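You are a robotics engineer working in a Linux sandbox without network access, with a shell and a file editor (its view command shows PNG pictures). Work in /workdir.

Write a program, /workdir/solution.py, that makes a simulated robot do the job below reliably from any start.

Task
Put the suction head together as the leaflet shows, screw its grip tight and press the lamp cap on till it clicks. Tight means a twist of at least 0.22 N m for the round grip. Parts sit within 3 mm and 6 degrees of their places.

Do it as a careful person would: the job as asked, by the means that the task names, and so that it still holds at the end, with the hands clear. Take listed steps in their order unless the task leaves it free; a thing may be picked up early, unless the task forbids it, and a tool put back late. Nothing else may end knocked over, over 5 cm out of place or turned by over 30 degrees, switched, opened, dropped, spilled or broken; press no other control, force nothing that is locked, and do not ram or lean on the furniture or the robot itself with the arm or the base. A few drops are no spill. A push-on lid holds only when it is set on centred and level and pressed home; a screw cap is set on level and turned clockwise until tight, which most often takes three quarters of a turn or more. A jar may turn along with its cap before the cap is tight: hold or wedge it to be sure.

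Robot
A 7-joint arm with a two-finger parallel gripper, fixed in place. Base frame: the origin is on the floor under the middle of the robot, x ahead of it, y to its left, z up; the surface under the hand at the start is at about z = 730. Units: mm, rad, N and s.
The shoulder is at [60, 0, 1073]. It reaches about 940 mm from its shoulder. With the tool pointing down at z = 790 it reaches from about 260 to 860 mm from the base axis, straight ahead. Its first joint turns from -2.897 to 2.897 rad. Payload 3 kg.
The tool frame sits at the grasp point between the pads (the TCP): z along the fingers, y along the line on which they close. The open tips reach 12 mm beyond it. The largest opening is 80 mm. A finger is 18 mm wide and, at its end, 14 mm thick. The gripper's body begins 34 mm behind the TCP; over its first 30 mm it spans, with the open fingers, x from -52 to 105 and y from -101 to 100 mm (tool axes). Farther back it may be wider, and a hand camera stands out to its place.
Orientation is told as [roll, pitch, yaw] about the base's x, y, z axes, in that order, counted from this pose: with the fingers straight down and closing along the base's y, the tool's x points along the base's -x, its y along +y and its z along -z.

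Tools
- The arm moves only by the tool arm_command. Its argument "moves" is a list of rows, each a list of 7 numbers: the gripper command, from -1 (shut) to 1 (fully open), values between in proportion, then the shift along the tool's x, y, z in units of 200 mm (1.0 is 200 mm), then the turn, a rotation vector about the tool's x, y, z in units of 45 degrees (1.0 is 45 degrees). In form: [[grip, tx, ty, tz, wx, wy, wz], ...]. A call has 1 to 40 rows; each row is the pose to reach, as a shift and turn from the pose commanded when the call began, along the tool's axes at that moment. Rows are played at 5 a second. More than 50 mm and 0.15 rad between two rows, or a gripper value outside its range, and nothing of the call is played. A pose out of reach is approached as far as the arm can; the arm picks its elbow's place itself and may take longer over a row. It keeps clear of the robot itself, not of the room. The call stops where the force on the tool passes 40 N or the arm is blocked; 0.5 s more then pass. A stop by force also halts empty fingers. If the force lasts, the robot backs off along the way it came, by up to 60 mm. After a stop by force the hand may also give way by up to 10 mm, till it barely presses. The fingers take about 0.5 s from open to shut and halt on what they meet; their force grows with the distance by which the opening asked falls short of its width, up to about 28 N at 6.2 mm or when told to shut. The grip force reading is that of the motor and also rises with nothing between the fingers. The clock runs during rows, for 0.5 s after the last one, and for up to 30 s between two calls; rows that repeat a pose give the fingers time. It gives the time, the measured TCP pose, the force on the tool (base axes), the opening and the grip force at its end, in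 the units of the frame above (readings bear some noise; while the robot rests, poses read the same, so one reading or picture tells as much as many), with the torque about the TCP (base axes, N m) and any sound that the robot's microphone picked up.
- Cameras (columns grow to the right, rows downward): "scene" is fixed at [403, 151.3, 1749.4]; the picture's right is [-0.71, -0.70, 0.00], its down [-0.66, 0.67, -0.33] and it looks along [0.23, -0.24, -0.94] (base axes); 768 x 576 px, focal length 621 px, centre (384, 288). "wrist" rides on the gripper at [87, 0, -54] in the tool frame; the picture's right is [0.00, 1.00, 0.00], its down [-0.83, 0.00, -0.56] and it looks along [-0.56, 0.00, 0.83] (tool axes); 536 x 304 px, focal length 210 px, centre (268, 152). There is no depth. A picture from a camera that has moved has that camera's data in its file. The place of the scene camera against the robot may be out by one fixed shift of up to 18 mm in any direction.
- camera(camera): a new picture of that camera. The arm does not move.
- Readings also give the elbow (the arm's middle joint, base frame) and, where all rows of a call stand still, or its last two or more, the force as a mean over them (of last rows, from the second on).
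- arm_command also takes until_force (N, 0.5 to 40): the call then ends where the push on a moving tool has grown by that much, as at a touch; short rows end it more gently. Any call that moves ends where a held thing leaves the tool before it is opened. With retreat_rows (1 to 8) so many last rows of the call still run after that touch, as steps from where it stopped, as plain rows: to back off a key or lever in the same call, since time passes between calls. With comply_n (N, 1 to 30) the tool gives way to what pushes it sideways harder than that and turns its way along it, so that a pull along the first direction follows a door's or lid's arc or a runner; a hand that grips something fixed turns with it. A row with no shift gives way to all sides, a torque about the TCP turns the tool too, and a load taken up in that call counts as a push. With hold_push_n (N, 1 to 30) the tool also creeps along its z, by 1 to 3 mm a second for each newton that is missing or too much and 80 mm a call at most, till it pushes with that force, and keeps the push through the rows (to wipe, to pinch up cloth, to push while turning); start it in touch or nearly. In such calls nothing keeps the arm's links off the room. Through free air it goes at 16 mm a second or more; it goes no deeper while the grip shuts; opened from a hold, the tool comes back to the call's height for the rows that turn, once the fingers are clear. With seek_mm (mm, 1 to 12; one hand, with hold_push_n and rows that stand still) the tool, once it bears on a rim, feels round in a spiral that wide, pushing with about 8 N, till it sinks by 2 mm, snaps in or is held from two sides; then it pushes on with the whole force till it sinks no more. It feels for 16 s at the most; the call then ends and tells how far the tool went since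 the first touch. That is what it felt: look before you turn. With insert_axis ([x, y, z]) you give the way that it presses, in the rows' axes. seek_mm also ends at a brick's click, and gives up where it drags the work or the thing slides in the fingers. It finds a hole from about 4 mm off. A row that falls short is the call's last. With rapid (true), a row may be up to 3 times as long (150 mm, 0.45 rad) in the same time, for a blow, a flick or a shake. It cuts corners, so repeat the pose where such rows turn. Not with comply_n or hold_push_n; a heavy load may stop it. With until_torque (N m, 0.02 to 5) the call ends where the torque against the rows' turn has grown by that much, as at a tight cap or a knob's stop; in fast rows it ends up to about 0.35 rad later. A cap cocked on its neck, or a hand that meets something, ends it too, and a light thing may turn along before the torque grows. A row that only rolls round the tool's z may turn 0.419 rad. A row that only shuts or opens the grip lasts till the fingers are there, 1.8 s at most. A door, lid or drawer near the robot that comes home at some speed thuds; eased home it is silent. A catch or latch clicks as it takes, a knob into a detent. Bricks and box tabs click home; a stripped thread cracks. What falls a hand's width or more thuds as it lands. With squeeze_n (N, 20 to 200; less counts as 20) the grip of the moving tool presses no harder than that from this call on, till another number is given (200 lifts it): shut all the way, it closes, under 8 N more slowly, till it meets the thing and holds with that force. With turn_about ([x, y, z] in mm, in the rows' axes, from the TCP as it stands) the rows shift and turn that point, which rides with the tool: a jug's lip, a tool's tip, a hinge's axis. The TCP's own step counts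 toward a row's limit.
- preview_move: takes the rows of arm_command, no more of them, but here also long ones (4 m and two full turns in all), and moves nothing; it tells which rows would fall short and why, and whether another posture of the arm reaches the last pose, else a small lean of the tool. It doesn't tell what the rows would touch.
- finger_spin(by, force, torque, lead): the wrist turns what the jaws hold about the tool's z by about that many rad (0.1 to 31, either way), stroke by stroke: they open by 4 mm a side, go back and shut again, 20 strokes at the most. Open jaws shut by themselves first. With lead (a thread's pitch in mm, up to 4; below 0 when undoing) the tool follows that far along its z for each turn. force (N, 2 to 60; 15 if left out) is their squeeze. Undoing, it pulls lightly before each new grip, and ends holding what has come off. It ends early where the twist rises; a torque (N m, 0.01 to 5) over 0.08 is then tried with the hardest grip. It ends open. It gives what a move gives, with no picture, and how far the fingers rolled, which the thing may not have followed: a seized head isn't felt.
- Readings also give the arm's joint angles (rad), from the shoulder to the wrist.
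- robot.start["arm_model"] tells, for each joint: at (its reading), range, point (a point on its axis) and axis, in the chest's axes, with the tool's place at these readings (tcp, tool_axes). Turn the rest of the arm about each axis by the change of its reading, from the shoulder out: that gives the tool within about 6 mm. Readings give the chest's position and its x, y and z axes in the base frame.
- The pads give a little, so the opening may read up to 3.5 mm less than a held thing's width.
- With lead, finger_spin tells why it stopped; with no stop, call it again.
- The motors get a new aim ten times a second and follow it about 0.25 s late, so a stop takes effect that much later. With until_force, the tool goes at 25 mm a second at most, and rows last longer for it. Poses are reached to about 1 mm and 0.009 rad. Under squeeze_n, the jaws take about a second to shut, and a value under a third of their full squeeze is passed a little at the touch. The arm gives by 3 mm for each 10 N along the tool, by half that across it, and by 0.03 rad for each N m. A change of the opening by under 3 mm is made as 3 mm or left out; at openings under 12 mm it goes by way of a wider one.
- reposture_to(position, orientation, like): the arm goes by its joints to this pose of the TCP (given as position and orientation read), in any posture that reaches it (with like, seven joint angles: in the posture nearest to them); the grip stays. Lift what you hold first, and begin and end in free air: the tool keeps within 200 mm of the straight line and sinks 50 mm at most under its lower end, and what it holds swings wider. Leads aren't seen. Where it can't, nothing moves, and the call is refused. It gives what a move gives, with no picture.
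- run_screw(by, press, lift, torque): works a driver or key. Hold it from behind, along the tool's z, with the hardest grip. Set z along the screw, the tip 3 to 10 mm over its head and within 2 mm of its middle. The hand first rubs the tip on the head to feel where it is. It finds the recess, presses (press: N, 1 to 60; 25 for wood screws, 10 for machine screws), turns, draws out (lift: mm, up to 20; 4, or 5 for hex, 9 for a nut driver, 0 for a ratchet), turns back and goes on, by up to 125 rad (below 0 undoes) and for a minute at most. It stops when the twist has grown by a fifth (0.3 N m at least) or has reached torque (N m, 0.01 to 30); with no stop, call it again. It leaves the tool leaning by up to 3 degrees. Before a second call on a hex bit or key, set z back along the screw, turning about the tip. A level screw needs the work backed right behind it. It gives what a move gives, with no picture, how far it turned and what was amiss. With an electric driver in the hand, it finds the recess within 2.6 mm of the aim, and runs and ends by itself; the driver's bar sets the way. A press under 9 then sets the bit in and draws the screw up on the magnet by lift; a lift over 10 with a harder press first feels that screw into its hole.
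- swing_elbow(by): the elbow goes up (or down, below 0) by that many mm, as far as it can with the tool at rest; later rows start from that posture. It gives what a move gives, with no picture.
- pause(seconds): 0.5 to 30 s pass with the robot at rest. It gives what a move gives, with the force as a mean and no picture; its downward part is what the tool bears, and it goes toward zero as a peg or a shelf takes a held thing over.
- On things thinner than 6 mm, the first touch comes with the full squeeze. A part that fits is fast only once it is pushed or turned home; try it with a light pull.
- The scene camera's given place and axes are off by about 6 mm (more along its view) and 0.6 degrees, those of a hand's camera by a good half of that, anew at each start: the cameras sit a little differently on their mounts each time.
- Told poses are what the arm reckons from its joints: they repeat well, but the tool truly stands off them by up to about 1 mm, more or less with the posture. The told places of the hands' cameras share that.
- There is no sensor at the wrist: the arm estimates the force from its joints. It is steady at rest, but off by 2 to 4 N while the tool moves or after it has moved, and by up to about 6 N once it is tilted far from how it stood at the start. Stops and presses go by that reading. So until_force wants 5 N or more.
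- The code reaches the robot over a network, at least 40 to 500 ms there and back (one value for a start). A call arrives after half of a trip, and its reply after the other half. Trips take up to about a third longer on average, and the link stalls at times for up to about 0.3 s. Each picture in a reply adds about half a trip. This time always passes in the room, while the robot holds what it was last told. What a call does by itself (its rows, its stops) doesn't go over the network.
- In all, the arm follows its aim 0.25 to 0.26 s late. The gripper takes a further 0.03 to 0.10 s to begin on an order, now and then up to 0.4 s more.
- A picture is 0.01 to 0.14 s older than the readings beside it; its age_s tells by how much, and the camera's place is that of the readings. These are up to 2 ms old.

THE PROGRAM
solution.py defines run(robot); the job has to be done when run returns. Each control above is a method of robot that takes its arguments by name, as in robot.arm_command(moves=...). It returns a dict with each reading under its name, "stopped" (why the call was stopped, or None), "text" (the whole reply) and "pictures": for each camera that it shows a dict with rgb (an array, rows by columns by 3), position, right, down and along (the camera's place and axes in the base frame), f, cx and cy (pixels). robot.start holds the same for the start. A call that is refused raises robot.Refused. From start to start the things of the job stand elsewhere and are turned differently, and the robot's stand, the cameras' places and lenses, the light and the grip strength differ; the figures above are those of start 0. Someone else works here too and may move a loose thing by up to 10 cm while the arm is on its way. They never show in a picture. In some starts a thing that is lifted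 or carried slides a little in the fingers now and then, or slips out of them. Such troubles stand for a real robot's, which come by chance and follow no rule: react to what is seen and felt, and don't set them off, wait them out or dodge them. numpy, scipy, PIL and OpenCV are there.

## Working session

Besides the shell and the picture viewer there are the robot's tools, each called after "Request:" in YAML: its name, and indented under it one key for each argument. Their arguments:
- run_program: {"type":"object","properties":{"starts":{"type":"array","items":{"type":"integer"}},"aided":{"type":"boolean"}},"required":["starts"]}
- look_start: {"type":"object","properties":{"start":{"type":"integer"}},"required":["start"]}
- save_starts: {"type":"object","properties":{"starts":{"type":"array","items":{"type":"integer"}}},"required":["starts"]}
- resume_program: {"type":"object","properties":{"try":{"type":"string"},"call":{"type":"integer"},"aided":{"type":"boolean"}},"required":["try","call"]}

Start 0 reads:
t: 0.0
position: [386.1, 258.4, 1039.5]
orientation: [0.0, 0.0, 0.0]
force: [0.0, 0.0, 0.0]
ft_torque: [0.0, 0.0, 0.0]
grip_width: 79.9
grasp_force: 0.0
joint angles: [0.66, -0.361, 0.01, 2.539, 0.003, 0.963, 0.665]
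elbow: [31.9, -21.1, 1398.0]
chest position: [-0.1, -0.0, 1073.0]
chest axes: [[1.0, 0.0004, 0.0], [-0.0004, 1.0, 0.0], [0.0, 0.0, 1.0]]
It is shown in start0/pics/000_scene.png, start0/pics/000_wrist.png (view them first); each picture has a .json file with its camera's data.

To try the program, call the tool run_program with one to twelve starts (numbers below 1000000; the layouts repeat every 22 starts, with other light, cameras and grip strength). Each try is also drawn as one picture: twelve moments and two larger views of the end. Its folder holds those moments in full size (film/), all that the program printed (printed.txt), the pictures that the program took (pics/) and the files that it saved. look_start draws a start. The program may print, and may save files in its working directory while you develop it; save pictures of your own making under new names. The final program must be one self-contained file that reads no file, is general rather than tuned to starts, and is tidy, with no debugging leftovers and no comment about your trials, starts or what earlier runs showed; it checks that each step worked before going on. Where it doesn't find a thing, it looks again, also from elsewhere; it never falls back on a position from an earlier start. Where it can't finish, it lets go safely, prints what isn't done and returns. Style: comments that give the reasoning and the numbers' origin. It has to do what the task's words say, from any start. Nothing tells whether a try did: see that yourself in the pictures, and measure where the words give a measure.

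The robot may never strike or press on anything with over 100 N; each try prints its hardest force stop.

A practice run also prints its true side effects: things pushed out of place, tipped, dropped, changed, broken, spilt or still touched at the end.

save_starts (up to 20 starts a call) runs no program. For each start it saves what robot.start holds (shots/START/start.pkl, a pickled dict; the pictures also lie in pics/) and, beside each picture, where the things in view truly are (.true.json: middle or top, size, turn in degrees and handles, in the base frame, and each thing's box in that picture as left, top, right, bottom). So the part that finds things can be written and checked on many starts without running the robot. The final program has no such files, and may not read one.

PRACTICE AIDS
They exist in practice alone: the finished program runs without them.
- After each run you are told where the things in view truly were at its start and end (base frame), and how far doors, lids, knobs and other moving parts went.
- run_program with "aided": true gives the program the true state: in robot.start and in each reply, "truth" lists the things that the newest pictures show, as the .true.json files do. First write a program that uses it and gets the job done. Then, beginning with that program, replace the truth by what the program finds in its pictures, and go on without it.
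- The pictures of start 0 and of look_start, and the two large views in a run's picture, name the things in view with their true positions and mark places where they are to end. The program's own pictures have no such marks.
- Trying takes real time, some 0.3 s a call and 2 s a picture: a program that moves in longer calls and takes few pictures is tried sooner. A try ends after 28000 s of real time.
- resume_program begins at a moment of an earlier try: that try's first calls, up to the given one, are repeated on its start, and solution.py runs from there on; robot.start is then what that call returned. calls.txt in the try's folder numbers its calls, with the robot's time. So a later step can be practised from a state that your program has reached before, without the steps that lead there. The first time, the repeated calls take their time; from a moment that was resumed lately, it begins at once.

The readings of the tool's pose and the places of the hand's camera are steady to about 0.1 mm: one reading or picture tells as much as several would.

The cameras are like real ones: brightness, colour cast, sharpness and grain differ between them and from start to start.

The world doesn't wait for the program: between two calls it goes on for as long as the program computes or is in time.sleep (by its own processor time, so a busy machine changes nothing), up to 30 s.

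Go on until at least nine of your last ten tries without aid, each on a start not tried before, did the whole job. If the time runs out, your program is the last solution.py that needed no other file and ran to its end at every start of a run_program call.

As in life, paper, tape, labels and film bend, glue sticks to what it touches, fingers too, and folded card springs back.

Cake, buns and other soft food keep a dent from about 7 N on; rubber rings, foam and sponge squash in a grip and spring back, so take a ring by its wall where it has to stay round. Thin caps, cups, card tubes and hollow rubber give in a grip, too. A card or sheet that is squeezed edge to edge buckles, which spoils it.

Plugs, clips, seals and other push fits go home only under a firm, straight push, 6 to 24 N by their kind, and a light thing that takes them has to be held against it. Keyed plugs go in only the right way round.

```bash
cd /workdir; ls -laR . | head -50; cat start0/pics/*.json; nproc; python3 -c "import cv2, scipy, numpy; print(cv2.__version__, scipy.__version__, numpy.__version__)"
```

```text
.:
total 16
drwxr-xr-x  4 agent agent 4096 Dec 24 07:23 .
drwxr-xr-x 22 root  root  4096 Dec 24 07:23 ..
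drwxr-xr-x  2 agent agent 4096 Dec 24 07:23 pics
drwxr-xr-x  3 agent agent 4096 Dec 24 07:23 start0

./pics:
total 8
drwxr-xr-x 2 agent agent 4096 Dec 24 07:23 .
drwxr-xr-x 4 agent agent 4096 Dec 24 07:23 ..

./start0:
total 12
drwxr-xr-x 3 agent agent 4096 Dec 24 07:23 .
drwxr-xr-x 4 agent agent 4096 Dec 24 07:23 ..
drwxr-xr-x 2 agent agent 4096 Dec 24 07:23 pics

./start0/pics:
total 896
drwxr-xr-x 2 agent agent   4096 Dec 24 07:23 .
drwxr-xr-x 3 agent agent   4096 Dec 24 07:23 ..
-rw-r--r-- 1 agent agent    197 Jan  1  1970 000_scene.json
-rw-r--r-- 1 agent agent 656094 Jan  1  1970 000_scene.png
-rw-r--r-- 1 agent agent    191 Jan  1  1970 000_wrist.json
-rw-r--r-- 1 agent agent 239918 Jan  1  1970 000_wrist.png
{"position": [403.0, 151.3, 1749.4], "right": [-0.7147, -0.6995, 0.0], "down": [-0.6595, 0.6738, -0.3333], "along": [0.2332, -0.2382, -0.9428], "f": 621.0, "cx": 384.0, "cy": 288.0, "age_s": 0.072}{"position": [300.1, 256.7, 1094.1], "right": [0.0004, 1.0, 0.0016], "down": [0.827, -0.0013, 0.5623], "along": [0.5623, 0.0011, -0.827], "f": 210.2, "cx": 268.0, "cy": 152.0, "age_s": 0.035}2
4.12.0 1.16.1 2.3.5
```

View /workdir/start0/pics/000_scene.png

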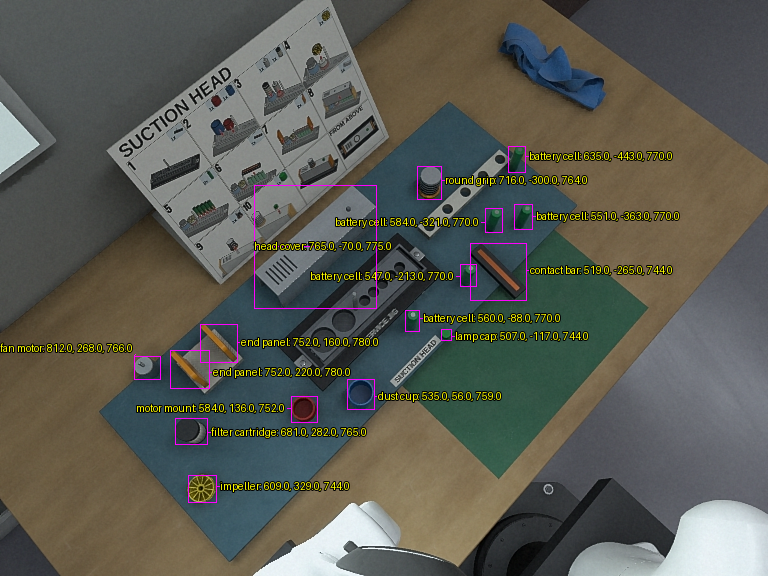

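View /workdir/start0/pics/000_wrist.png

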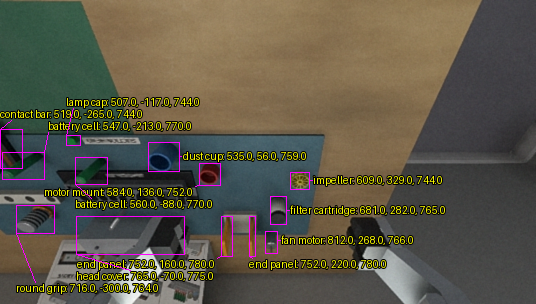

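Request:
save_starts:
  starts: [0,1,2,3,4,5,6,7,8,9,10,11,12,13,14,15,16,17,18,19]

```text
shots/0: start.pkl, pics/000_scene.true.json, pics/000_wrist.true.json
shots/1: start.pkl, pics/000_scene.true.json, pics/000_wrist.true.json
shots/2: start.pkl, pics/000_scene.true.json, pics/000_wrist.true.json
shots/3: start.pkl, pics/000_scene.true.json, pics/000_wrist.true.json
shots/4: start.pkl, pics/000_scene.true.json, pics/000_wrist.true.json
shots/5: start.pkl, pics/000_scene.true.json, pics/000_wrist.true.json
shots/6: start.pkl, pics/000_scene.true.json, pics/000_wrist.true.json
shots/7: start.pkl, pics/000_scene.true.json, pics/000_wrist.true.json
shots/8: start.pkl, pics/000_scene.true.json, pics/000_wrist.true.json
shots/9: start.pkl, pics/000_scene.true.json, pics/000_wrist.true.json
shots/10: start.pkl, pics/000_scene.true.json, pics/000_wrist.true.json
shots/11: start.pkl, pics/000_scene.true.json, pics/000_wrist.true.json
shots/12: start.pkl, pics/000_scene.true.json, pics/000_wrist.true.json
shots/13: start.pkl, pics/000_scene.true.json, pics/000_wrist.true.json
shots/14: start.pkl, pics/000_scene.true.json, pics/000_wrist.true.json
shots/15: start.pkl, pics/000_scene.true.json, pics/000_wrist.true.json
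shots/16: start.pkl, pics/000_scene.true.json, pics/000_wrist.true.json
shots/17: start.pkl, pics/000_scene.true.json, pics/000_wrist.true.json
shots/18: start.pkl, pics/000_scene.true.json, pics/000_wrist.true.json
shots/19: start.pkl, pics/000_scene.true.json, pics/000_wrist.true.json
```

Request:
look_start:
  start: 1

```text
t: 0.0
position: [488.0, -127.6, 1060.6]
orientation: [0.0, 0.0, 0.0]
force: [0.0, 0.0, 0.0]
ft_torque: [0.0, 0.0, 0.0]
grip_width: 80.0
grasp_force: 0.0
joint angles: [-0.01, -0.3, -0.265, 2.414, -0.091, 1.019, -0.218]
elbow: [42.0, -20.9, 1397.9]
chest position: [0.0, -0.1, 1072.9]
chest axes: [[1.0, 0.0, 0.0], [0.0, 1.0, 0.0], [0.0, 0.0, 1.0]]
pictures: runs/002_start1/pics/000_scene.png, runs/002_start1/pics/000_wrist.png
```

```bash
cd /workdir; ls; ls shots/0 shots/0/pics; cat shots/0/pics/000_scene.true.json; python3 -c "
import pickle
d=pickle.load(open('shots/0/start.pkl','rb'))
for k,v in d.items():
    if k!='pictures': print(k,':',v)
"
```

```text
pics
runs
shots
start0
shots/0:
pics
start.pkl

shots/0/pics:
000_scene.json
000_scene.png
000_scene.true.json
000_wrist.json
000_wrist.png
000_wrist.true.json
{"time_s": 0.0, "things": [{"name": "dust cup", "centre": [535.0, 56.0, 759.0], "size": [42.0, 42.0, 42.0], "yaw": 57.0, "tilt": 0, "foot_top_z": [738.0, 780.0], "box": [347, 379, 374, 409]}, {"name": "filter cartridge", "centre": [681.0, 282.0, 765.0], "size": [35.0, 35.0, 55.0], "yaw": 26.0, "tilt": 0, "foot_top_z": [738.0, 793.0], "box": [175, 418, 207, 444]}, {"name": "motor mount", "centre": [584.0, 136.0, 752.0], "size": [38.0, 38.0, 28.0], "yaw": 156.0, "tilt": 0, "foot_top_z": [738.0, 766.0], "box": [291, 396, 317, 422]}, {"name": "fan motor", "centre": [812.0, 268.0, 766.0], "size": [30.0, 30.0, 56.0], "yaw": 143.0, "tilt":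 0, "foot_top_z": [738.0, 794.0], "box": [134, 356, 160, 379]}, {"name": "impeller", "centre": [609.0, 329.0, 744.0], "size": [40.0, 40.0, 13.0], "yaw": 69.0, "tilt": 0, "foot_top_z": [738.0, 751.0], "box": [188, 475, 216, 502]}, {"name": "battery cell", "centre": [560.0, -88.0, 770.0], "size": [18.0, 18.0, 65.0], "yaw": -90.0, "tilt": 0, "foot_top_z": [738.0, 803.0], "box": [405, 310, 419, 331]}, {"name": "battery cell", "centre": [547.0, -213.0, 770.0], "size": [18.0, 18.0, 65.0], "yaw": 21.0, "tilt": 0, "foot_top_z": [738.0, 803.0], "box": [460, 264, 476, 286]}, {"name": "battery cell", "centre": [551.0, -363.0, 770.0], "size": [18.0, 18.0, 65.0], "yaw": 33.0, "tilt": 0, "foot_top_z": [738.0, 803.0], "box": [514, 204, 532, 229]}, {"name": "battery cell", "centre": [584.0, -321.0, 770.0], "size": [18.0, 18.0, 65.0], "yaw": 39.0, "tilt": 0, "foot_top_z": [738.0, 803.0], "box": [485, 208, 502, 232]}, {"name": "battery cell", "centre": [635.0, -443.0, 770.0], "size": [18.0, 18.0, 65.0], "yaw": -173.0, "tilt": 0, "foot_top_z": [738.0, 803.0], "box": [508, 146, 525, 172]}, {"name": "contact bar", "centre": [519.0, -265.0, 744.0], "size": [112.0, 27.0, 13.0], "yaw": 176.0, "tilt": 0, "foot_top_z": [738.0, 751.0], "box": [470, 243, 526, 300]}, {"name": "end panel", "centre": [752.0, 220.0, 780.0], "size": [8.0, 58.0, 85.0], "yaw": -90.0, "tilt": 0, "foot_top_z": [738.0, 823.0], "box": [170, 350, 209, 388]}, {"name": "end panel", "centre": [752.0, 160.0, 780.0], "size": [8.0, 58.0, 85.0], "yaw": -90.0, "tilt": 0, "foot_top_z": [738.0, 823.0], "box": [200, 324, 237, 362]}, {"name": "head cover", "centre": [765.0, -70.0, 775.0], "size": [225.0, 58.0, 75.0], "yaw": -90.0, "tilt": 0, "foot_top_z": [738.0, 813.0], "box": [254, 185, 376, 308]}, {"name": "round grip", "centre": [716.0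, -300.0, 764.0], "size": [42.0, 42.0, 52.0], "yaw": -122.0, "tilt": 0, "foot_top_z": [738.0, 790.0], "box": [417, 166, 441, 199]}, {"name": "lamp cap", "centre": [507.0, -117.0, 744.0], "size": [16.0, 16.0, 13.0], "yaw": 15.0, "tilt": 0, "foot_top_z": [738.0, 751.0], "box": [441, 329, 451, 340]}]}stopped : None
text : t: 0.0
position: [386.1, 258.4, 1039.5]
orientation: [0.0, 0.0, 0.0]
force: [0.0, 0.0, 0.0]
ft_torque: [0.0, 0.0, 0.0]
grip_width: 79.9
grasp_force: 0.0
joint angles: [0.66, -0.361, 0.01, 2.539, 0.003, 0.963, 0.665]
elbow: [31.9, -21.1, 1398.0]
chest position: [-0.1, -0.0, 1073.0]
chest axes: [[1.0, 0.0004, 0.0], [-0.0004, 1.0, 0.0], [0.0, 0.0, 1.0]]
t : 0.0
position : [386.1, 258.4, 1039.5]
orientation : [0.0, 0.0, 0.0]
force : [0.0, 0.0, 0.0]
ft_torque : [0.0, 0.0, 0.0]
grip_width : 79.9
grasp_force : 0.0
joint angles : [0.66, -0.361, 0.01, 2.539, 0.003, 0.963, 0.665]
elbow : [31.9, -21.1, 1398.0]
chest position : [-0.1, -0.0, 1073.0]
chest axes : [[1.0, 0.0004, 0.0], [-0.0004, 1.0, 0.0], [0.0, 0.0, 1.0]]
arm_model : {'at': [0.65921, -0.36146, 0.00977, 2.53928, 0.00436, 0.96377, 0.66567], 'range': [[-2.86234, 2.86234], [-1.72788, 1.72788], [-2.86234, 2.86234], [0.10472, 3.03687], [-2.86234, 2.86234], [-0.57596, 3.12414], [-3.64774, 2.07694]], 'point': [[60.0, 0.0, 0.0], [60.0, 0.0, 0.0], [-28.3, -68.4, 295.6], [32.2, -20.5, 324.8], [317.0, 203.7, 173.5], [317.0, 203.7, 173.5], [386.2, 258.1, 66.5]], 'axis': [[0.0, 0.0, 1.0], [-0.6125, 0.7905, 0.0], [-0.2795, -0.2166, 0.9354], [-0.6197, 0.7848, -0.0035], [0.6458, 0.5074, -0.5704], [-0.6178, 0.7863, 0.0001], [-0.0001, 0.0, -1.0]], 'slides': [False, False, False, False, False, False, False], 'tcp': [386.2, 258.1, -33.5], 'tool_axes': [[-1.0, -0.0003, 0.0001], [-0.0003, 1.0, 0.0], [-0.0001, 0.0, -1.0]]}
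```

View /workdir/runs/002_start1/pics/000_scene.png

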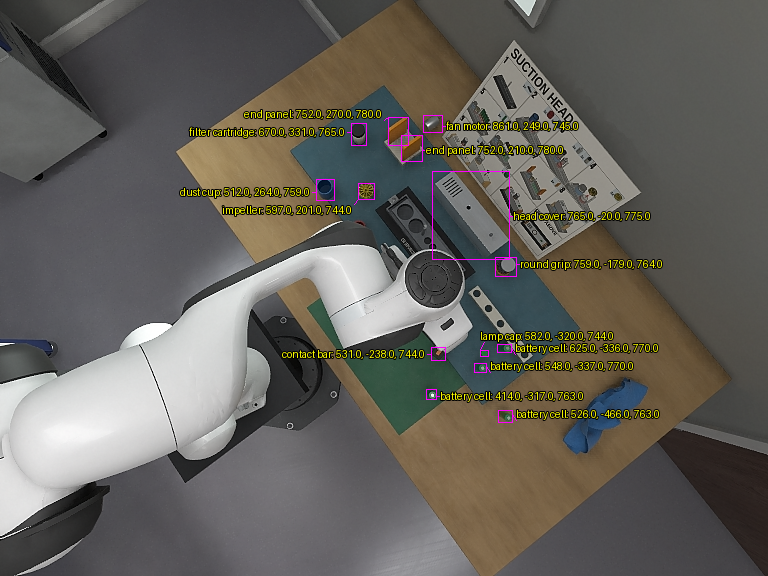

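```bash
cd /workdir; python3 -c "
import json,pickle
for s in range(20):
    d=pickle.load(open(f'shots/{s}/start.pkl','rb'))
    print('== start',s,d['position'],d['orientation'],'cam',d['pictures']['scene']['position'],d['pictures']['scene']['f'],d['pictures']['wrist']['f'], d['chest position'])
    th={}
    for c in ['scene','wrist']:
        for t in json.load(open(f'shots/{s}/pics/000_{c}.true.json'))['things']:
            th[(t['name'],tuple(t['centre']))]=t
    for k,t in sorted(th.items()):
        print('   ',t['name'],[int(x) for x in t['centre']],int(t['yaw']),'tilt',t['tilt'],t['foot_top_z'], t['size'] if s<3 else '')
" | head -200
```

```text
== start 0 [386.1, 258.4, 1039.5] [0.0, 0.0, 0.0] cam [ 403.   151.3 1749.4] 621.0 210.2 [-0.1, -0.0, 1073.0]
    battery cell [547, -213, 770] 21 tilt 0 [738.0, 803.0] [18.0, 18.0, 65.0]
    battery cell [551, -363, 770] 33 tilt 0 [738.0, 803.0] [18.0, 18.0, 65.0]
    battery cell [560, -88, 770] -90 tilt 0 [738.0, 803.0] [18.0, 18.0, 65.0]
    battery cell [584, -321, 770] 39 tilt 0 [738.0, 803.0] [18.0, 18.0, 65.0]
    battery cell [635, -443, 770] -173 tilt 0 [738.0, 803.0] [18.0, 18.0, 65.0]
    contact bar [519, -265, 744] 176 tilt 0 [738.0, 751.0] [112.0, 27.0, 13.0]
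    dust cup [535, 56, 759] 57 tilt 0 [738.0, 780.0] [42.0, 42.0, 42.0]
    end panel [752, 160, 780] -90 tilt 0 [738.0, 823.0] [8.0, 58.0, 85.0]
    end panel [752, 220, 780] -90 tilt 0 [738.0, 823.0] [8.0, 58.0, 85.0]
    fan motor [812, 268, 766] 143 tilt 0 [738.0, 794.0] [30.0, 30.0, 56.0]
    filter cartridge [681, 282, 765] 26 tilt 0 [738.0, 793.0] [35.0, 35.0, 55.0]
    head cover [765, -70, 775] -90 tilt 0 [738.0, 813.0] [225.0, 58.0, 75.0]
    impeller [609, 329, 744] 69 tilt 0 [738.0, 751.0] [40.0, 40.0, 13.0]
    lamp cap [507, -117, 744] 15 tilt 0 [738.0, 751.0] [16.0, 16.0, 13.0]
    motor mount [584, 136, 752] 156 tilt 0 [738.0, 766.0] [38.0, 38.0, 28.0]
    round grip [716, -300, 764] -122 tilt 0 [738.0, 790.0] [42.0, 42.0, 52.0]
== start 1 [488.0, -127.6, 1060.6] [0.0, 0.0, 0.0] cam [ 400.4 -161.9 1831.1] 425.4 210.2 [0.0, -0.1, 1072.9]
    battery cell [414, -317, 763] -71 tilt 0 [730.0, 795.0] [18.0, 18.0, 65.0]
    battery cell [526, -466, 763] 98 tilt 0 [730.0, 795.0] [18.0, 18.0, 65.0]
    battery cell [527, -26, 770] 164 tilt 0 [738.0, 803.0] [18.0, 18.0, 65.0]
    battery cell [548, -337, 770] -95 tilt 0 [738.0, 803.0] [18.0, 18.0, 65.0]
    battery cell [625, -336, 770] 162 tilt 0 [738.0, 803.0] [18.0, 18.0, 65.0]
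    contact bar [531, -238, 744] -164 tilt 0 [738.0, 751.0] [112.0, 27.0, 13.0]
    dust cup [512, 264, 759] -64 tilt 0 [738.0, 780.0] [42.0, 42.0, 42.0]
    end panel [752, 210, 780] -90 tilt 0 [738.0, 823.0] [8.0, 58.0, 85.0]
    end panel [752, 270, 780] -90 tilt 0 [738.0, 823.0] [8.0, 58.0, 85.0]
    fan motor [861, 249, 745] 89 tilt 90 [724.0, 766.0] [30.0, 30.0, 56.0]
    filter cartridge [670, 331, 765] -10 tilt 0 [738.0, 793.0] [35.0, 35.0, 55.0]
    head cover [765, -20, 775] -90 tilt 0 [738.0, 813.0] [225.0, 58.0, 75.0]
    impeller [597, 201, 744] -59 tilt 0 [738.0, 751.0] [40.0, 40.0, 13.0]
    lamp cap [582, -320, 744] 140 tilt 0 [738.0, 751.0] [16.0, 16.0, 13.0]
    motor mount [519, 127, 752] -29 tilt 0 [738.0, 766.0] [38.0, 38.0, 28.0]
    round grip [759, -179, 764] 18 tilt 0 [738.0, 790.0] [42.0, 42.0, 52.0]
== start 2 [558.2, -15.3, 1005.7] [0.0, 0.0, 0.002] cam [ 426.2   50.5 1781.1] 472.1 210.2 [0.0, -0.1, 1072.9]
    battery cell [535, -181, 770] -45 tilt 0 [738.0, 803.0] [18.0, 18.0, 65.0]
    battery cell [587, -403, 770] -180 tilt 0 [738.0, 803.0] [18.0, 18.0, 65.0]
    battery cell [630, -384, 770] 135 tilt 0 [738.0, 803.0] [18.0, 18.0, 65.0]
    battery cell [635, -455, 770] -2 tilt 0 [738.0, 803.0] [18.0, 18.0, 65.0]
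    battery cell [636, -234, 770] -172 tilt 0 [738.0, 803.0] [18.0, 18.0, 65.0]
    contact bar [551, -274, 744] -45 tilt 0 [738.0, 751.0] [112.0, 27.0, 13.0]
    dust cup [607, 323, 759] 39 tilt 0 [738.0, 780.0] [42.0, 42.0, 42.0]
    end panel [752, 160, 780] -90 tilt 0 [738.0, 823.0] [8.0, 58.0, 85.0]
    end panel [752, 220, 780] -90 tilt 0 [738.0, 823.0] [8.0, 58.0, 85.0]
    fan motor [682, 227, 766] -25 tilt 0 [738.0, 794.0] [30.0, 30.0, 56.0]
    filter cartridge [817, 214, 765] -94 tilt 0 [738.0, 793.0] [35.0, 35.0, 55.0]
    head cover [795, -99, 775] 89 tilt 0 [738.0, 813.0] [225.0, 58.0, 75.0]
    impeller [524, 210, 744] -5 tilt 0 [738.0, 751.0] [40.0, 40.0, 13.0]
    lamp cap [492, -187, 736] -170 tilt 0 [730.0, 743.0] [16.0, 16.0, 13.0]
    motor mount [523, 5, 752] -175 tilt 0 [738.0, 766.0] [38.0, 38.0, 28.0]
    round grip [714, -240, 764] -10 tilt 0 [738.0, 790.0] [42.0, 42.0, 52.0]
== start 3 [386.5, 366.7, 1083.2] [0.0, 0.0, 0.0] cam [ 369.9  -31.6 1792. ] 593.8 210.2 [0.1, 0.3, 1073.0]
    battery cell [467, -77, 739] -85 tilt 90 [726.0, 751.0] 
    battery cell [531, -247, 770] 100 tilt 0 [738.0, 803.0] 
    battery cell [543, -142, 770] 105 tilt 0 [738.0, 803.0] 
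    battery cell [586, -262, 770] -180 tilt 0 [738.0, 803.0] 
    battery cell [616, -393, 763] -156 tilt 0 [730.0, 795.0] 
    contact bar [545, -185, 744] 175 tilt 0 [738.0, 751.0] 
    dust cup [521, 239, 759] 149 tilt 0 [738.0, 780.0] 
    end panel [752, 260, 780] -90 tilt 0 [738.0, 823.0] 
    end panel [752, 320, 780] -90 tilt 0 [738.0, 823.0] 
    fan motor [683, 394, 766] 151 tilt 0 [738.0, 794.0] 
    filter cartridge [769, 388, 765] -13 tilt 0 [738.0, 793.0] 
    head cover [768, 102, 775] -99 tilt 0 [738.0, 813.0] 
    impeller [581, 358, 744] 12 tilt 0 [738.0, 751.0] 
    lamp cap [626, -125, 744] -2 tilt 0 [738.0, 751.0] 
    motor mount [610, 446, 752] 176 tilt 0 [738.0, 766.0] 
    round grip [765, -198, 764] 43 tilt 0 [738.0, 790.0] 
== start 4 [488.8, -20.5, 1064.2] [0.0, -0.002, 0.0] cam [ 344.1  212.5 1742.5] 616.1 210.2 [-0.1, 0.0, 1073.1]
    battery cell [503, 261, 763] -53 tilt 0 [730.0, 795.0] 
    battery cell [704, 107, 770] -71 tilt 0 [738.0, 803.0] 
    battery cell [714, 249, 770] -45 tilt 0 [738.0, 803.0] 
    battery cell [725, 190, 770] -22 tilt 0 [738.0, 803.0] 
    battery cell [814, 134, 770] -93 tilt 0 [738.0, 803.0] 
    contact bar [593, 206, 744] -16 tilt 0 [738.0, 751.0] 
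    dust cup [421, 395, 759] 68 tilt 0 [738.0, 780.0] 
    end panel [447, 687, 780] -45 tilt 0 [738.0, 823.0] 
    end panel [489, 645, 780] -45 tilt 0 [738.0, 823.0] 
    fan motor [371, 718, 766] 79 tilt 0 [738.0, 794.0] 
    filter cartridge [345, 666, 765] -31 tilt 0 [738.0, 793.0] 
    head cover [634, 528, 775] -30 tilt 0 [738.0, 813.0] 
    impeller [318, 544, 744] 20 tilt 0 [738.0, 751.0] 
    lamp cap [653, 247, 744] -2 tilt 0 [738.0, 751.0] 
    motor mount [290, 643, 752] -45 tilt 0 [738.0, 766.0] 
    round grip [781, 415, 764] 120 tilt 0 [738.0, 790.0] 
== start 5 [122.6, 376.6, 1069.7] [0.002, 0.0, -0.004] cam [ 292.3  269.9 1804.1] 580.1 210.2 [-0.2, 0.1, 1073.2]
    battery cell [412, 376, 770] -165 tilt 0 [738.0, 803.0] 
    battery cell [537, 330, 770] -134 tilt 0 [738.0, 803.0] 
    battery cell [623, 316, 770] 135 tilt 0 [738.0, 803.0] 
    battery cell [727, 235, 770] -61 tilt 0 [738.0, 803.0] 
    battery cell [813, 157, 763] -49 tilt 0 [730.0, 795.0] 
    contact bar [589, 257, 744] -33 tilt 0 [738.0, 751.0] 
    dust cup [335, 448, 759] 145 tilt 0 [738.0, 780.0] 
    end panel [376, 758, 780] -45 tilt 0 [738.0, 823.0] 
    end panel [419, 716, 780] -45 tilt 0 [738.0, 823.0] 
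    fan motor [297, 802, 766] 97 tilt 0 [738.0, 794.0] 
    filter cartridge [358, 680, 765] 8 tilt 0 [738.0, 793.0] 
    head cover [590, 562, 775] -45 tilt 0 [738.0, 813.0] 
    impeller [176, 726, 744] 82 tilt 0 [738.0, 751.0] 
    lamp cap [661, 281, 744] 79 tilt 0 [738.0, 751.0] 
    motor mount [223, 594, 752] -44 tilt 0 [738.0, 766.0] 
    round grip [744, 437, 764] 118 tilt 0 [738.0, 790.0] 
== start 6 [388.3, 133.5, 1081.0] [0.002, -0.002, 0.002] cam [ 421.9   20.8 1771.6] 610.1 210.2 [-0.0, -0.0, 1073.1]
    battery cell [458, -300, 739] 89 tilt 90 [726.0, 752.0] 
    battery cell [516, -405, 770] -36 tilt 0 [738.0, 803.0] 
    battery cell [528, -58, 770] 72 tilt 0 [738.0, 803.0] 
    battery cell [589, -329, 770] -117 tilt 0 [738.0, 803.0] 
    battery cell [660, -432, 770] -90 tilt 0 [738.0, 803.0] 
    contact bar [518, -243, 744] -54 tilt 0 [738.0, 751.0] 
    dust cup [506, 20, 759] -171 tilt 0 [738.0, 780.0] 
    end panel [752, 160, 780] -90 tilt 0 [738.0, 823.0] 
    end panel [752, 220, 780] -90 tilt 0 [738.0, 823.0] 
    fan motor [647, 162, 766] -125 tilt 0 [738.0, 794.0] 
    filter cartridge [739, 306, 765] -85 tilt 0 [738.0, 793.0] 
    head cover [765, -70, 775] -90 tilt 0 [738.0, 813.0] 
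    impeller [516, 253, 744] -166 tilt 0 [738.0, 751.0] 
    lamp cap [597, -234, 744] 92 tilt 0 [738.0, 751.0] 
    motor mount [488, 156, 749] 43 tilt 19 [727.0, 771.0] 
    round grip [744, -248, 764] -45 tilt 0 [738.0, 790.0] 
== start 7 [445.5, -229.0, 1079.1] [0.0, 0.0, 0.0] cam [ 377.7  156.8 1833.3] 594.3 210.2 [-0.1, 0.1, 1072.9]
    battery cell [536, -351, 770] -127 tilt 0 [738.0, 803.0] 
    battery cell [550, -499, 763] -31 tilt 0 [730.0, 795.0] 
    battery cell [553, -85, 770] -45 tilt 0 [738.0, 803.0] 
    battery cell [622, -191, 770] -22 tilt 0 [738.0, 803.0] 
    battery cell [660, -334, 770] -90 tilt 0 [738.0, 803.0] 
    contact bar [513, -239, 744] 53 tilt 0 [738.0, 751.0] 
    dust cup [513, 166, 759] 130 tilt 0 [738.0, 780.0] 
    end panel [752, 210, 780] -90 tilt 0 [738.0, 823.0] 
    end panel [752, 270, 780] -90 tilt 0 [738.0, 823.0] 
    fan motor [747, 356, 766] -34 tilt 0 [738.0, 794.0] 
    filter cartridge [839, 272, 757] -22 tilt 0 [730.0, 785.0] 
    head cover [762, 13, 775] 93 tilt 0 [738.0, 813.0] 
    impeller [519, 292, 744] -142 tilt 0 [738.0, 751.0] 
    lamp cap [556, -134, 744] 127 tilt 0 [738.0, 751.0] 
    motor mount [548, 378, 752] -58 tilt 0 [738.0, 766.0] 
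    round grip [765, -224, 764] 164 tilt 0 [738.0, 790.0] 
== start 8 [551.7, -86.6, 1075.1] [0.0, 0.0, 0.0] cam [  99.3  103.5 2092.4] 791.3 210.2 [-0.0, -0.0, 1073.0]
    battery cell [512, -211, 770] 125 tilt 0 [738.0, 803.0] 
    battery cell [551, -354, 770] 149 tilt 0 [738.0, 803.0] 
    battery cell [557, -276, 770] 175 tilt 0 [738.0, 803.0] 
    battery cell [588, -479, 763] 107 tilt 0 [730.0, 795.0] 
    battery cell [597, -271, 770] 46 tilt 0 [738.0, 803.0] 
    contact bar [507, 4, 744] 73 tilt 0 [738.0, 751.0] 
    dust cup [587, 223, 759] 39 tilt 0 [738.0, 780.0] 
    end panel [752, 210, 780] -90 tilt 0 [738.0, 823.0] 
    end panel [752, 270, 780] -90 tilt 0 [738.0, 823.0] 
    fan motor [783, 336, 766] 40 tilt 0 [738.0, 794.0] 
    filter cartridge [731, 354, 765] -95 tilt 0 [738.0, 793.0] 
    head cover [765, -20, 775] -90 tilt 0 [738.0, 813.0] 
    impeller [493, 242, 742] 1 tilt 18 [730.0, 755.0] 
    lamp cap [520, -293, 744] 90 tilt 0 [738.0, 751.0] 
    motor mount [563, 365, 752] 114 tilt 0 [738.0, 766.0] 
    round grip [794, -229, 764] -88 tilt 0 [738.0, 790.0] 
== start 9 [502.9, 17.5, 1038.8] [0.0, 0.0, 0.002] cam [ 188.4   -2.8 2162. ] 791.3 210.2 [-0.0, -0.1, 1073.0]
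    battery cell [509, -123, 770] -128 tilt 0 [738.0, 803.0] 
    battery cell [518, -329, 770] 128 tilt 0 [738.0, 803.0] 
    battery cell [542, -547, 763] 50 tilt 0 [730.0, 795.0] 
    battery cell [556, -332, 770] -120 tilt 0 [738.0, 803.0] 
    battery cell [636, -323, 770] 178 tilt 0 [738.0, 803.0] 
    contact bar [565, -411, 744] -51 tilt 0 [738.0, 751.0] 
    dust cup [609, 301, 759] 61 tilt 0 [738.0, 780.0] 
    end panel [752, 160, 780] -90 tilt 0 [738.0, 823.0] 
    end panel [752, 220, 780] -90 tilt 0 [738.0, 823.0] 
    fan motor [814, 268, 766] 129 tilt 0 [738.0, 794.0] 
    filter cartridge [840, 176, 757] 27 tilt 0 [730.0, 785.0] 
    head cover [765, -70, 775] -90 tilt 0 [738.0, 813.0] 
    impeller [515, 311, 744] -80 tilt 0 [738.0, 751.0] 
    lamp cap [525, -276, 744] -139 tilt 0 [738.0, 751.0] 
    motor mount [525, 158, 752] 25 tilt 0 [738.0, 766.0] 
    round grip [778, -288, 764] 105 tilt 0 [738.0, 790.0] 
== start 10 [437.0, 209.8, 1069.9] [0.005, 0.002, -0.001] cam [ 410.7 -303.7 1774.3] 476.1 210.2 [-0.1, -0.1, 1073.0]
    battery cell [501, -320, 770] 152 tilt 0 [738.0, 803.0] 
    battery cell [533, -189, 770] 61 tilt 0 [738.0, 803.0] 
    battery cell [543, -68, 770] 132 tilt 0 [738.0, 803.0] 
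    battery cell [547, -414, 770] 124 tilt 0 [738.0, 803.0] 
    battery cell [633, -479, 763] 41 tilt 0 [730.0, 795.0] 
    contact bar [595, -290, 744] -90 tilt 0 [738.0, 751.0] 
    dust cup [596, 346, 759] 23 tilt 0 [738.0, 780.0] 
    end panel [752, 160, 780] -90 tilt 0 [738.0, 823.0] 
    end panel [752, 220, 780] -90 tilt 0 [738.0, 823.0] 
    fan motor [768, 295, 766] -135 tilt 0 [738.0, 794.0] 
    filter cartridge [620, 241, 765] 75 tilt 0 [738.0, 793.0] 
    head cover [765, -70, 775] -90 tilt 0 [738.0, 813.0] 
    impeller [497, 106, 744] -119 tilt 24 [727.0, 761.0] 
    lamp cap [555, -255, 744] 95 tilt 0 [738.0, 751.0] 
    motor mount [548, 283, 752] 17 tilt 0 [738.0, 766.0] 
    round grip [754, -246, 764] 139 tilt 0 [738.0, 790.0] 
== start 11 [377.8, 303.9, 997.8] [0.0, 0.0, 0.0] cam [ 365.6 -270.6 1757.5] 478.5 210.2 [0.0, -0.1, 1073.1]
    battery cell [501, -252, 770] -163 tilt 0 [738.0, 803.0] 
    battery cell [531, -15, 770] -85 tilt 0 [738.0, 803.0] 
    battery cell [569, -246, 770] -73 tilt 0 [738.0, 803.0] 
    battery cell [600, -211, 770] 160 tilt 0 [738.0, 803.0] 
    battery cell [669, -433, 763] -117 tilt 0 [730.0, 795.0] 
    contact bar [543, -151, 744] -156 tilt 0 [738.0, 751.0] 
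    dust cup [537, 238, 759] 133 tilt 0 [738.0, 780.0] 
    end panel [752, 260, 780] -90 tilt 0 [738.0, 823.0] 
    end panel [752, 320, 780] -90 tilt 0 [738.0, 823.0] 
    fan motor [870, 330, 745] 96 tilt 90 [727.0, 762.0] 
    filter cartridge [769, 397, 765] -133 tilt 0 [738.0, 793.0] 
    head cover [765, 30, 775] -90 tilt 0 [738.0, 813.0] Exception ignored on flushing sys.stdout:
BrokenPipeError: [Errno 32] Broken pipe
```

```bash
cd /workdir; python3 -c "
from PIL import Image
for g in range(5):
    W=Image.new('RGB',(1536,1152))
    for i in range(4):
        W.paste(Image.open(f'shots/{g*4+i}/pics/000_scene.png'),((i%2)*768,(i//2)*576))
    W.save(f'pics/m{g}.png')
im=Image.open('shots/0/pics/000_scene.png').crop((90,0,400,290)).resize((1240,1160),Image.LANCZOS); im.save('pics/leaf0.png')
"
```

```text
(no output)
```

View /workdir/pics/leaf0.png

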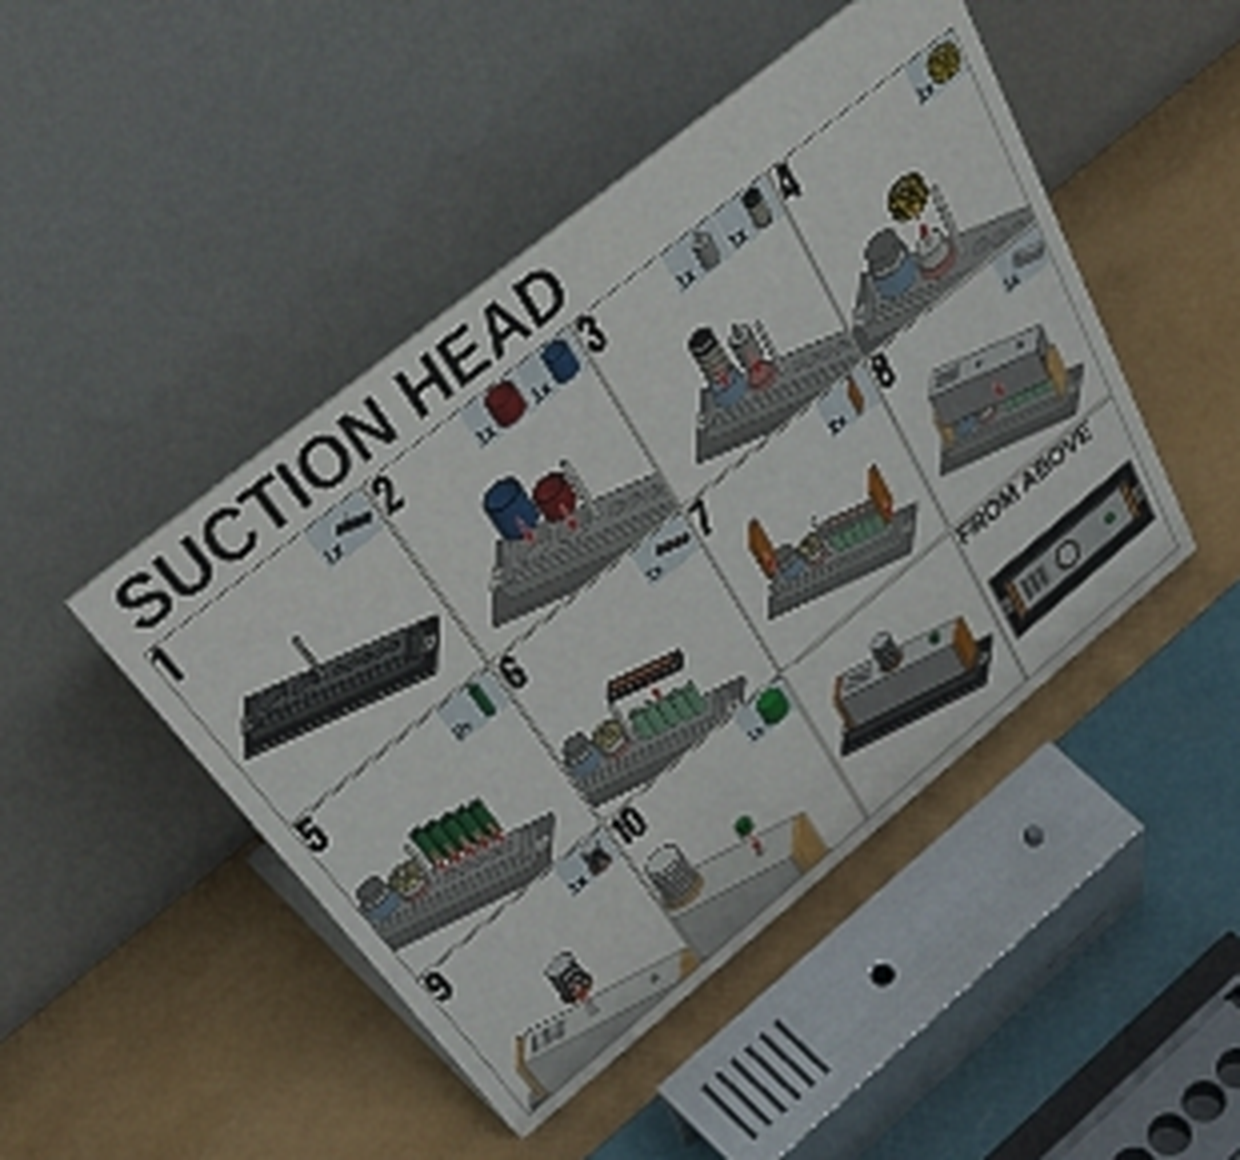

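Request:
save_starts:
  starts: [20,21,22,23,24,25,26,27,28,29,30,31,32,33,34,35,36,37,38,39]

```text
shots/20: start.pkl, pics/000_scene.true.json, pics/000_wrist.true.json
shots/21: start.pkl, pics/000_scene.true.json, pics/000_wrist.true.json
shots/22: start.pkl, pics/000_scene.true.json, pics/000_wrist.true.json
shots/23: start.pkl, pics/000_scene.true.json, pics/000_wrist.true.json
shots/24: start.pkl, pics/000_scene.true.json, pics/000_wrist.true.json
shots/25: start.pkl, pics/000_scene.true.json, pics/000_wrist.true.json
shots/26: start.pkl, pics/000_scene.true.json, pics/000_wrist.true.json
shots/27: start.pkl, pics/000_scene.true.json, pics/000_wrist.true.json
shots/28: start.pkl, pics/000_scene.true.json, pics/000_wrist.true.json
shots/29: start.pkl, pics/000_scene.true.json, pics/000_wrist.true.json
shots/30: start.pkl, pics/000_scene.true.json, pics/000_wrist.true.json
shots/31: start.pkl, pics/000_scene.true.json, pics/000_wrist.true.json
shots/32: start.pkl, pics/000_scene.true.json, pics/000_wrist.true.json
shots/33: start.pkl, pics/000_scene.true.json, pics/000_wrist.true.json
shots/34: start.pkl, pics/000_scene.true.json, pics/000_wrist.true.json
shots/35: start.pkl, pics/000_scene.true.json, pics/000_wrist.true.json
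shots/36: start.pkl, pics/000_scene.true.json, pics/000_wrist.true.json
shots/37: start.pkl, pics/000_scene.true.json, pics/000_wrist.true.json
shots/38: start.pkl, pics/000_scene.true.json, pics/000_wrist.true.json
shots/39: start.pkl, pics/000_scene.true.json, pics/000_wrist.true.json
```

```bash
cd /workdir; cat > tab.py <<'E'
import json,pickle,sys
for s in map(int,sys.argv[1:]):
    d=pickle.load(open(f'shots/{s}/start.pkl','rb'))
    print('== start',s,d['position'],'cam',d['pictures']['scene']['position'],d['pictures']['scene']['f'],d['pictures']['wrist']['f'])
    th={}
    for c in ['scene','wrist']:
        for t in json.load(open(f'shots/{s}/pics/000_{c}.true.json'))['things']:
            th[(t['name'],tuple(t['centre']))]=t
    print('; '.join(f"{t['name'].split()[-1]} {[int(x) for x in t['centre']]}"+(f" y{int(t['yaw'])}" if t['name'].split()[-1] in('bar','cover','panel') or t['tilt'] else '')+(f" TILT{t['tilt']}" if t['tilt'] else '') for k,t in sorted(th.items())))
E
python3 tab.py 11 12 13 14 15 16 17 18 19 20 21 22 23 24 25 26 28
```

```text
== start 11 [377.8, 303.9, 997.8] cam [ 365.6 -270.6 1757.5] 478.5 210.2
cell [501, -252, 770]; cell [531, -15, 770]; cell [569, -246, 770]; cell [600, -211, 770]; cell [669, -433, 763]; bar [543, -151, 744] y-156; cup [537, 238, 759]; panel [752, 260, 780] y-90; panel [752, 320, 780] y-90; motor [870, 330, 745] y96 TILT90; cartridge [769, 397, 765]; cover [765, 30, 775] y-90; impeller [590, 356, 744]; cap [618, -247, 744]; mount [513, 359, 752]; grip [710, -141, 764]
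== start 12 [484.9, -9.0, 1023.7] cam [ 261.5  -46.9 1728.7] 646.2 210.2
cell [514, -77, 770]; cell [558, -84, 770]; cell [562, -332, 770]; cell [617, -197, 770]; cell [660, -382, 770]; bar [529, -208, 744] y149; cup [539, 302, 759]; panel [752, 210, 780] y-90; panel [752, 270, 780] y-90; motor [873, 212, 745] y90 TILT90; cartridge [684, 343, 765]; cover [765, -20, 775] y-90; impeller [521, 394, 744]; cap [582, -283, 744]; mount [584, 388, 752]; grip [801, -174, 764]
== start 13 [548.8, 77.1, 1003.7] cam [ 193.9 -149.5 2062. ] 791.3 210.2
cell [491, -54, 763]; cell [543, 8, 770]; cell [543, 52, 770]; cell [549, -79, 770]; cell [660, -282, 770]; bar [569, -145, 744] y169; cup [519, 182, 759]; panel [752, 310, 780] y-90; panel [752, 370, 780] y-90; motor [788, 431, 766]; cartridge [704, 434, 765]; cover [770, 165, 775] y73; impeller [603, 408, 744]; cap [635, -219, 744]; mount [529, 284, 752]; grip [769, -113, 764]
== start 14 [382.1, 299.5, 1043.6] cam [ 325.1 -173.6 1697.8] 630.4 210.2
cell [467, -191, 739] y-90 TILT90; cell [467, -20, 739] y90 TILT90; cell [506, -338, 770]; cell [534, -187, 770]; cell [660, -382, 770]; bar [581, -263, 744] y17; cup [540, 183, 759]; panel [752, 210, 780] y-90; panel [752, 270, 780] y-90; motor [663, 261, 766]; cartridge [723, 308, 765]; cover [789, -27, 775] y-84; impeller [534, 90, 744]; cap [572, -328, 744]; mount [578, 317, 752]; grip [726, -211, 764]
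== start 15 [416.4, 291.6, 1068.6] cam [ 438.6  177.1 1757.5] 582.7 210.2
cell [467, -215, 739] y-89 TILT90; cell [510, -364, 770]; cell [550, -208, 770]; cell [578, -336, 770]; cell [636, -382, 770]; bar [595, -240, 744] y-90; cup [486, 67, 756] y105 TILT17; panel [752, 210, 780] y-90; panel [752, 270, 780] y-90; motor [628, 283, 766]; cartridge [757, 338, 765]; cover [765, -20, 775] y-90; impeller [493, 231, 743] y44 TILT19; cap [556, -260, 744]; mount [549, 311, 752]; grip [724, -228, 764]
== start 16 [430.4, 158.9, 982.8] cam [ 310.3  160.8 1783.5] 564.2 210.2
cell [507, -181, 770]; cell [518, -309, 770]; cell [519, -263, 770]; cell [580, -123, 770]; cell [631, -402, 739] y-180 TILT90; bar [534, -19, 744] y-79; cup [545, 310, 759]; panel [752, 260, 780] y-90; panel [752, 320, 780] y-90; motor [671, 263, 766]; cartridge [808, 394, 765]; cover [765, 30, 775] y-90; impeller [596, 374, 744]; cap [560, -247, 744]; mount [513, 372, 752]; grip [733, -181, 764]
== start 17 [258.3, 403.1, 995.0] cam [ 147.5  388.8 1779.7] 485.8 210.2
cell [579, 214, 770]; cell [637, 183, 770]; cell [667, 112, 770]; cell [716, 179, 770]; cell [816, 69, 763]; bar [661, 251, 744] y-45; cup [210, 548, 756] y172 TILT17; panel [412, 723, 780] y-45; panel [454, 680, 780] y-45; motor [345, 660, 766]; cartridge [426, 800, 765]; cover [626, 527, 775] y-45; impeller [338, 481, 744]; cap [507, 312, 744]; mount [209, 689, 752]; grip [817, 397, 764]
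== start 18 [395.4, -202.1, 1008.1] cam [ 449.2  141.4 1767.4] 624.9 210.2
cell [510, -101, 739] y-90 TILT90; cell [581, -242, 770]; cell [606, -187, 770]; cell [640, -229, 770]; cell [675, -276, 770]; bar [645, -140, 744] y-90; cup [589, 176, 759]; panel [802, 310, 780] y-90; panel [802, 370, 780] y-90; motor [849, 410, 766]; cartridge [741, 436, 765]; cover [819, 136, 775] y82; impeller [575, 245, 744]; cap [560, -35, 744]; mount [589, 481, 752]; grip [849, -48, 764]
== start 19 [429.4, -70.9, 1000.4] cam [ 313.2 -189.2 1827.1] 613.6 210.2
cell [467, -167, 739] y89 TILT90; cell [536, -149, 770]; cell [558, -278, 770]; cell [565, -378, 770]; cell [745, -537, 763]; bar [519, -335, 744] y-177; cup [518, 229, 759]; panel [752, 160, 780] y-90; panel [752, 220, 780] y-90; motor [761, 275, 766]; cartridge [657, 202, 765]; cover [781, -1, 775] y-101; impeller [559, 137, 744]; cap [517, -292, 744]; mount [600, 348, 752]; grip [797, -205, 764]
== start 20 [381.0, -303.9, 1060.8] cam [ 352.5   45.4 1762.7] 649.1 210.2
cell [503, -144, 770]; cell [535, -243, 770]; cell [536, -19, 770]; cell [542, -101, 770]; cell [626, -351, 770]; bar [594, -237, 744] y-89; cup [596, 236, 759]; panel [752, 260, 780] y-90; panel [752, 320, 780] y-90; motor [865, 372, 745] y-93 TILT90; cartridge [737, 366, 765]; cover [765, 30, 775] y-90; impeller [494, 184, 743] y-126 TILT20; cap [524, 15, 744]; mount [567, 383, 752]; grip [696, -195, 764]
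== start 21 [451.7, -177.1, 1049.4] cam [ 380.1  217.7 1741.5] 491.9 210.2
cell [459, 0, 739] y-88 TILT90; cell [528, -347, 770]; cell [553, -65, 770]; cell [588, -276, 770]; cell [666, -489, 763]; bar [526, -190, 744] y112; cup [614, 288, 759]; panel [752, 210, 780] y-90; panel [752, 270, 780] y-90; motor [698, 355, 766]; cartridge [755, 314, 765]; cover [765, -20, 775] y-90; impeller [520, 330, 744]; cap [481, -269, 738] y-94 TILT90; mount [583, 354, 752]; grip [745, -220, 764]
== start 22 [457.4, -161.6, 1009.9] cam [ 396.4  129.2 1753.2] 613.2 210.2
cell [547, -213, 770]; cell [551, -363, 770]; cell [560, -88, 770]; cell [584, -321, 770]; cell [635, -443, 770]; bar [519, -265, 744] y176; cup [535, 56, 759]; panel [752, 160, 780] y-90; panel [752, 220, 780] y-90; motor [812, 268, 766]; cartridge [681, 282, 765]; cover [765, -70, 775] y-90; impeller [609, 329, 744]; cap [507, -117, 744]; mount [584, 136, 752]; grip [716, -300, 764]
== start 23 [396.4, 181.8, 1064.3] cam [ 301.4 -133.8 1808.9] 642.3 210.2
cell [414, -317, 763]; cell [526, -466, 763]; cell [527, -26, 770]; cell [548, -337, 770]; cell [625, -336, 770]; bar [531, -238, 744] y-164; cup [512, 264, 759]; panel [752, 210, 780] y-90; panel [752, 270, 780] y-90; motor [861, 249, 745] y89 TILT90; cartridge [670, 331, 765]; cover [765, -20, 775] y-90; impeller [597, 201, 744]; cap [582, -320, 744]; mount [519, 127, 752]; grip [759, -179, 764]
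== start 24 [477.6, 125.6, 1025.5] cam [ 420.6   -7.7 1785. ] 613.8 210.2
cell [535, -181, 770]; cell [587, -403, 770]; cell [630, -384, 770]; cell [635, -455, 770]; cell [636, -234, 770]; bar [551, -274, 744] y-45; cup [607, 323, 759]; panel [752, 160, 780] y-90; panel [752, 220, 780] y-90; motor [682, 227, 766]; cartridge [817, 214, 765]; cover [795, -99, 775] y89; impeller [524, 210, 744]; cap [492, -188, 736]; mount [523, 5, 752]; grip [714, -240, 764]
== start 25 [381.5, -260.6, 1038.6] cam [ 379.5   93.4 1794. ] 616.7 210.2
cell [467, -77, 739] y-84 TILT90; cell [531, -247, 770]; cell [543, -142, 770]; cell [586, -262, 770]; cell [616, -392, 763]; bar [545, -185, 744] y175; cup [521, 239, 759]; panel [752, 260, 780] y-90; panel [752, 320, 780] y-90; motor [683, 394, 766]; cartridge [769, 388, 765]; cover [768, 102, 775] y-99; impeller [581, 358, 744]; cap [626, -125, 744]; mount [610, 446, 752]; grip [765, -198, 764]
== start 26 [372.2, 143.5, 1016.2] cam [ 213.   473.  1707.8] 523.1 210.2
cell [503, 261, 763]; cell [704, 107, 770]; cell [714, 249, 770]; cell [725, 190, 770]; cell [814, 134, 770]; bar [593, 206, 744] y-16; cup [421, 395, 759]; panel [447, 687, 780] y-45; panel [489, 645, 780] y-45; motor [371, 718, 766]; cartridge [345, 666, 765]; cover [634, 528, 775] y-30; impeller [318, 544, 744]; cap [653, 247, 744]; mount [290, 643, 752]; grip [781, 415, 764]
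== start 28 [445.9, -163.3, 992.4] cam [ 421.5  -88.5 1774.7] 638.9 210.2
cell [458, -300, 739] y89 TILT90; cell [516, -405, 770]; cell [528, -58, 770]; cell [589, -329, 770]; cell [660, -432, 770]; bar [518, -243, 744] y-54; cup [506, 20, 759]; panel [752, 160, 780] y-90; panel [752, 220, 780] y-90; motor [647, 162, 766]; cartridge [739, 306, 765]; cover [765, -70, 775] y-90; impeller [516, 253, 744]; cap [597, -234, 744]; mount [488, 156, 749] y43 TILT19; grip [744, -248, 764]
```

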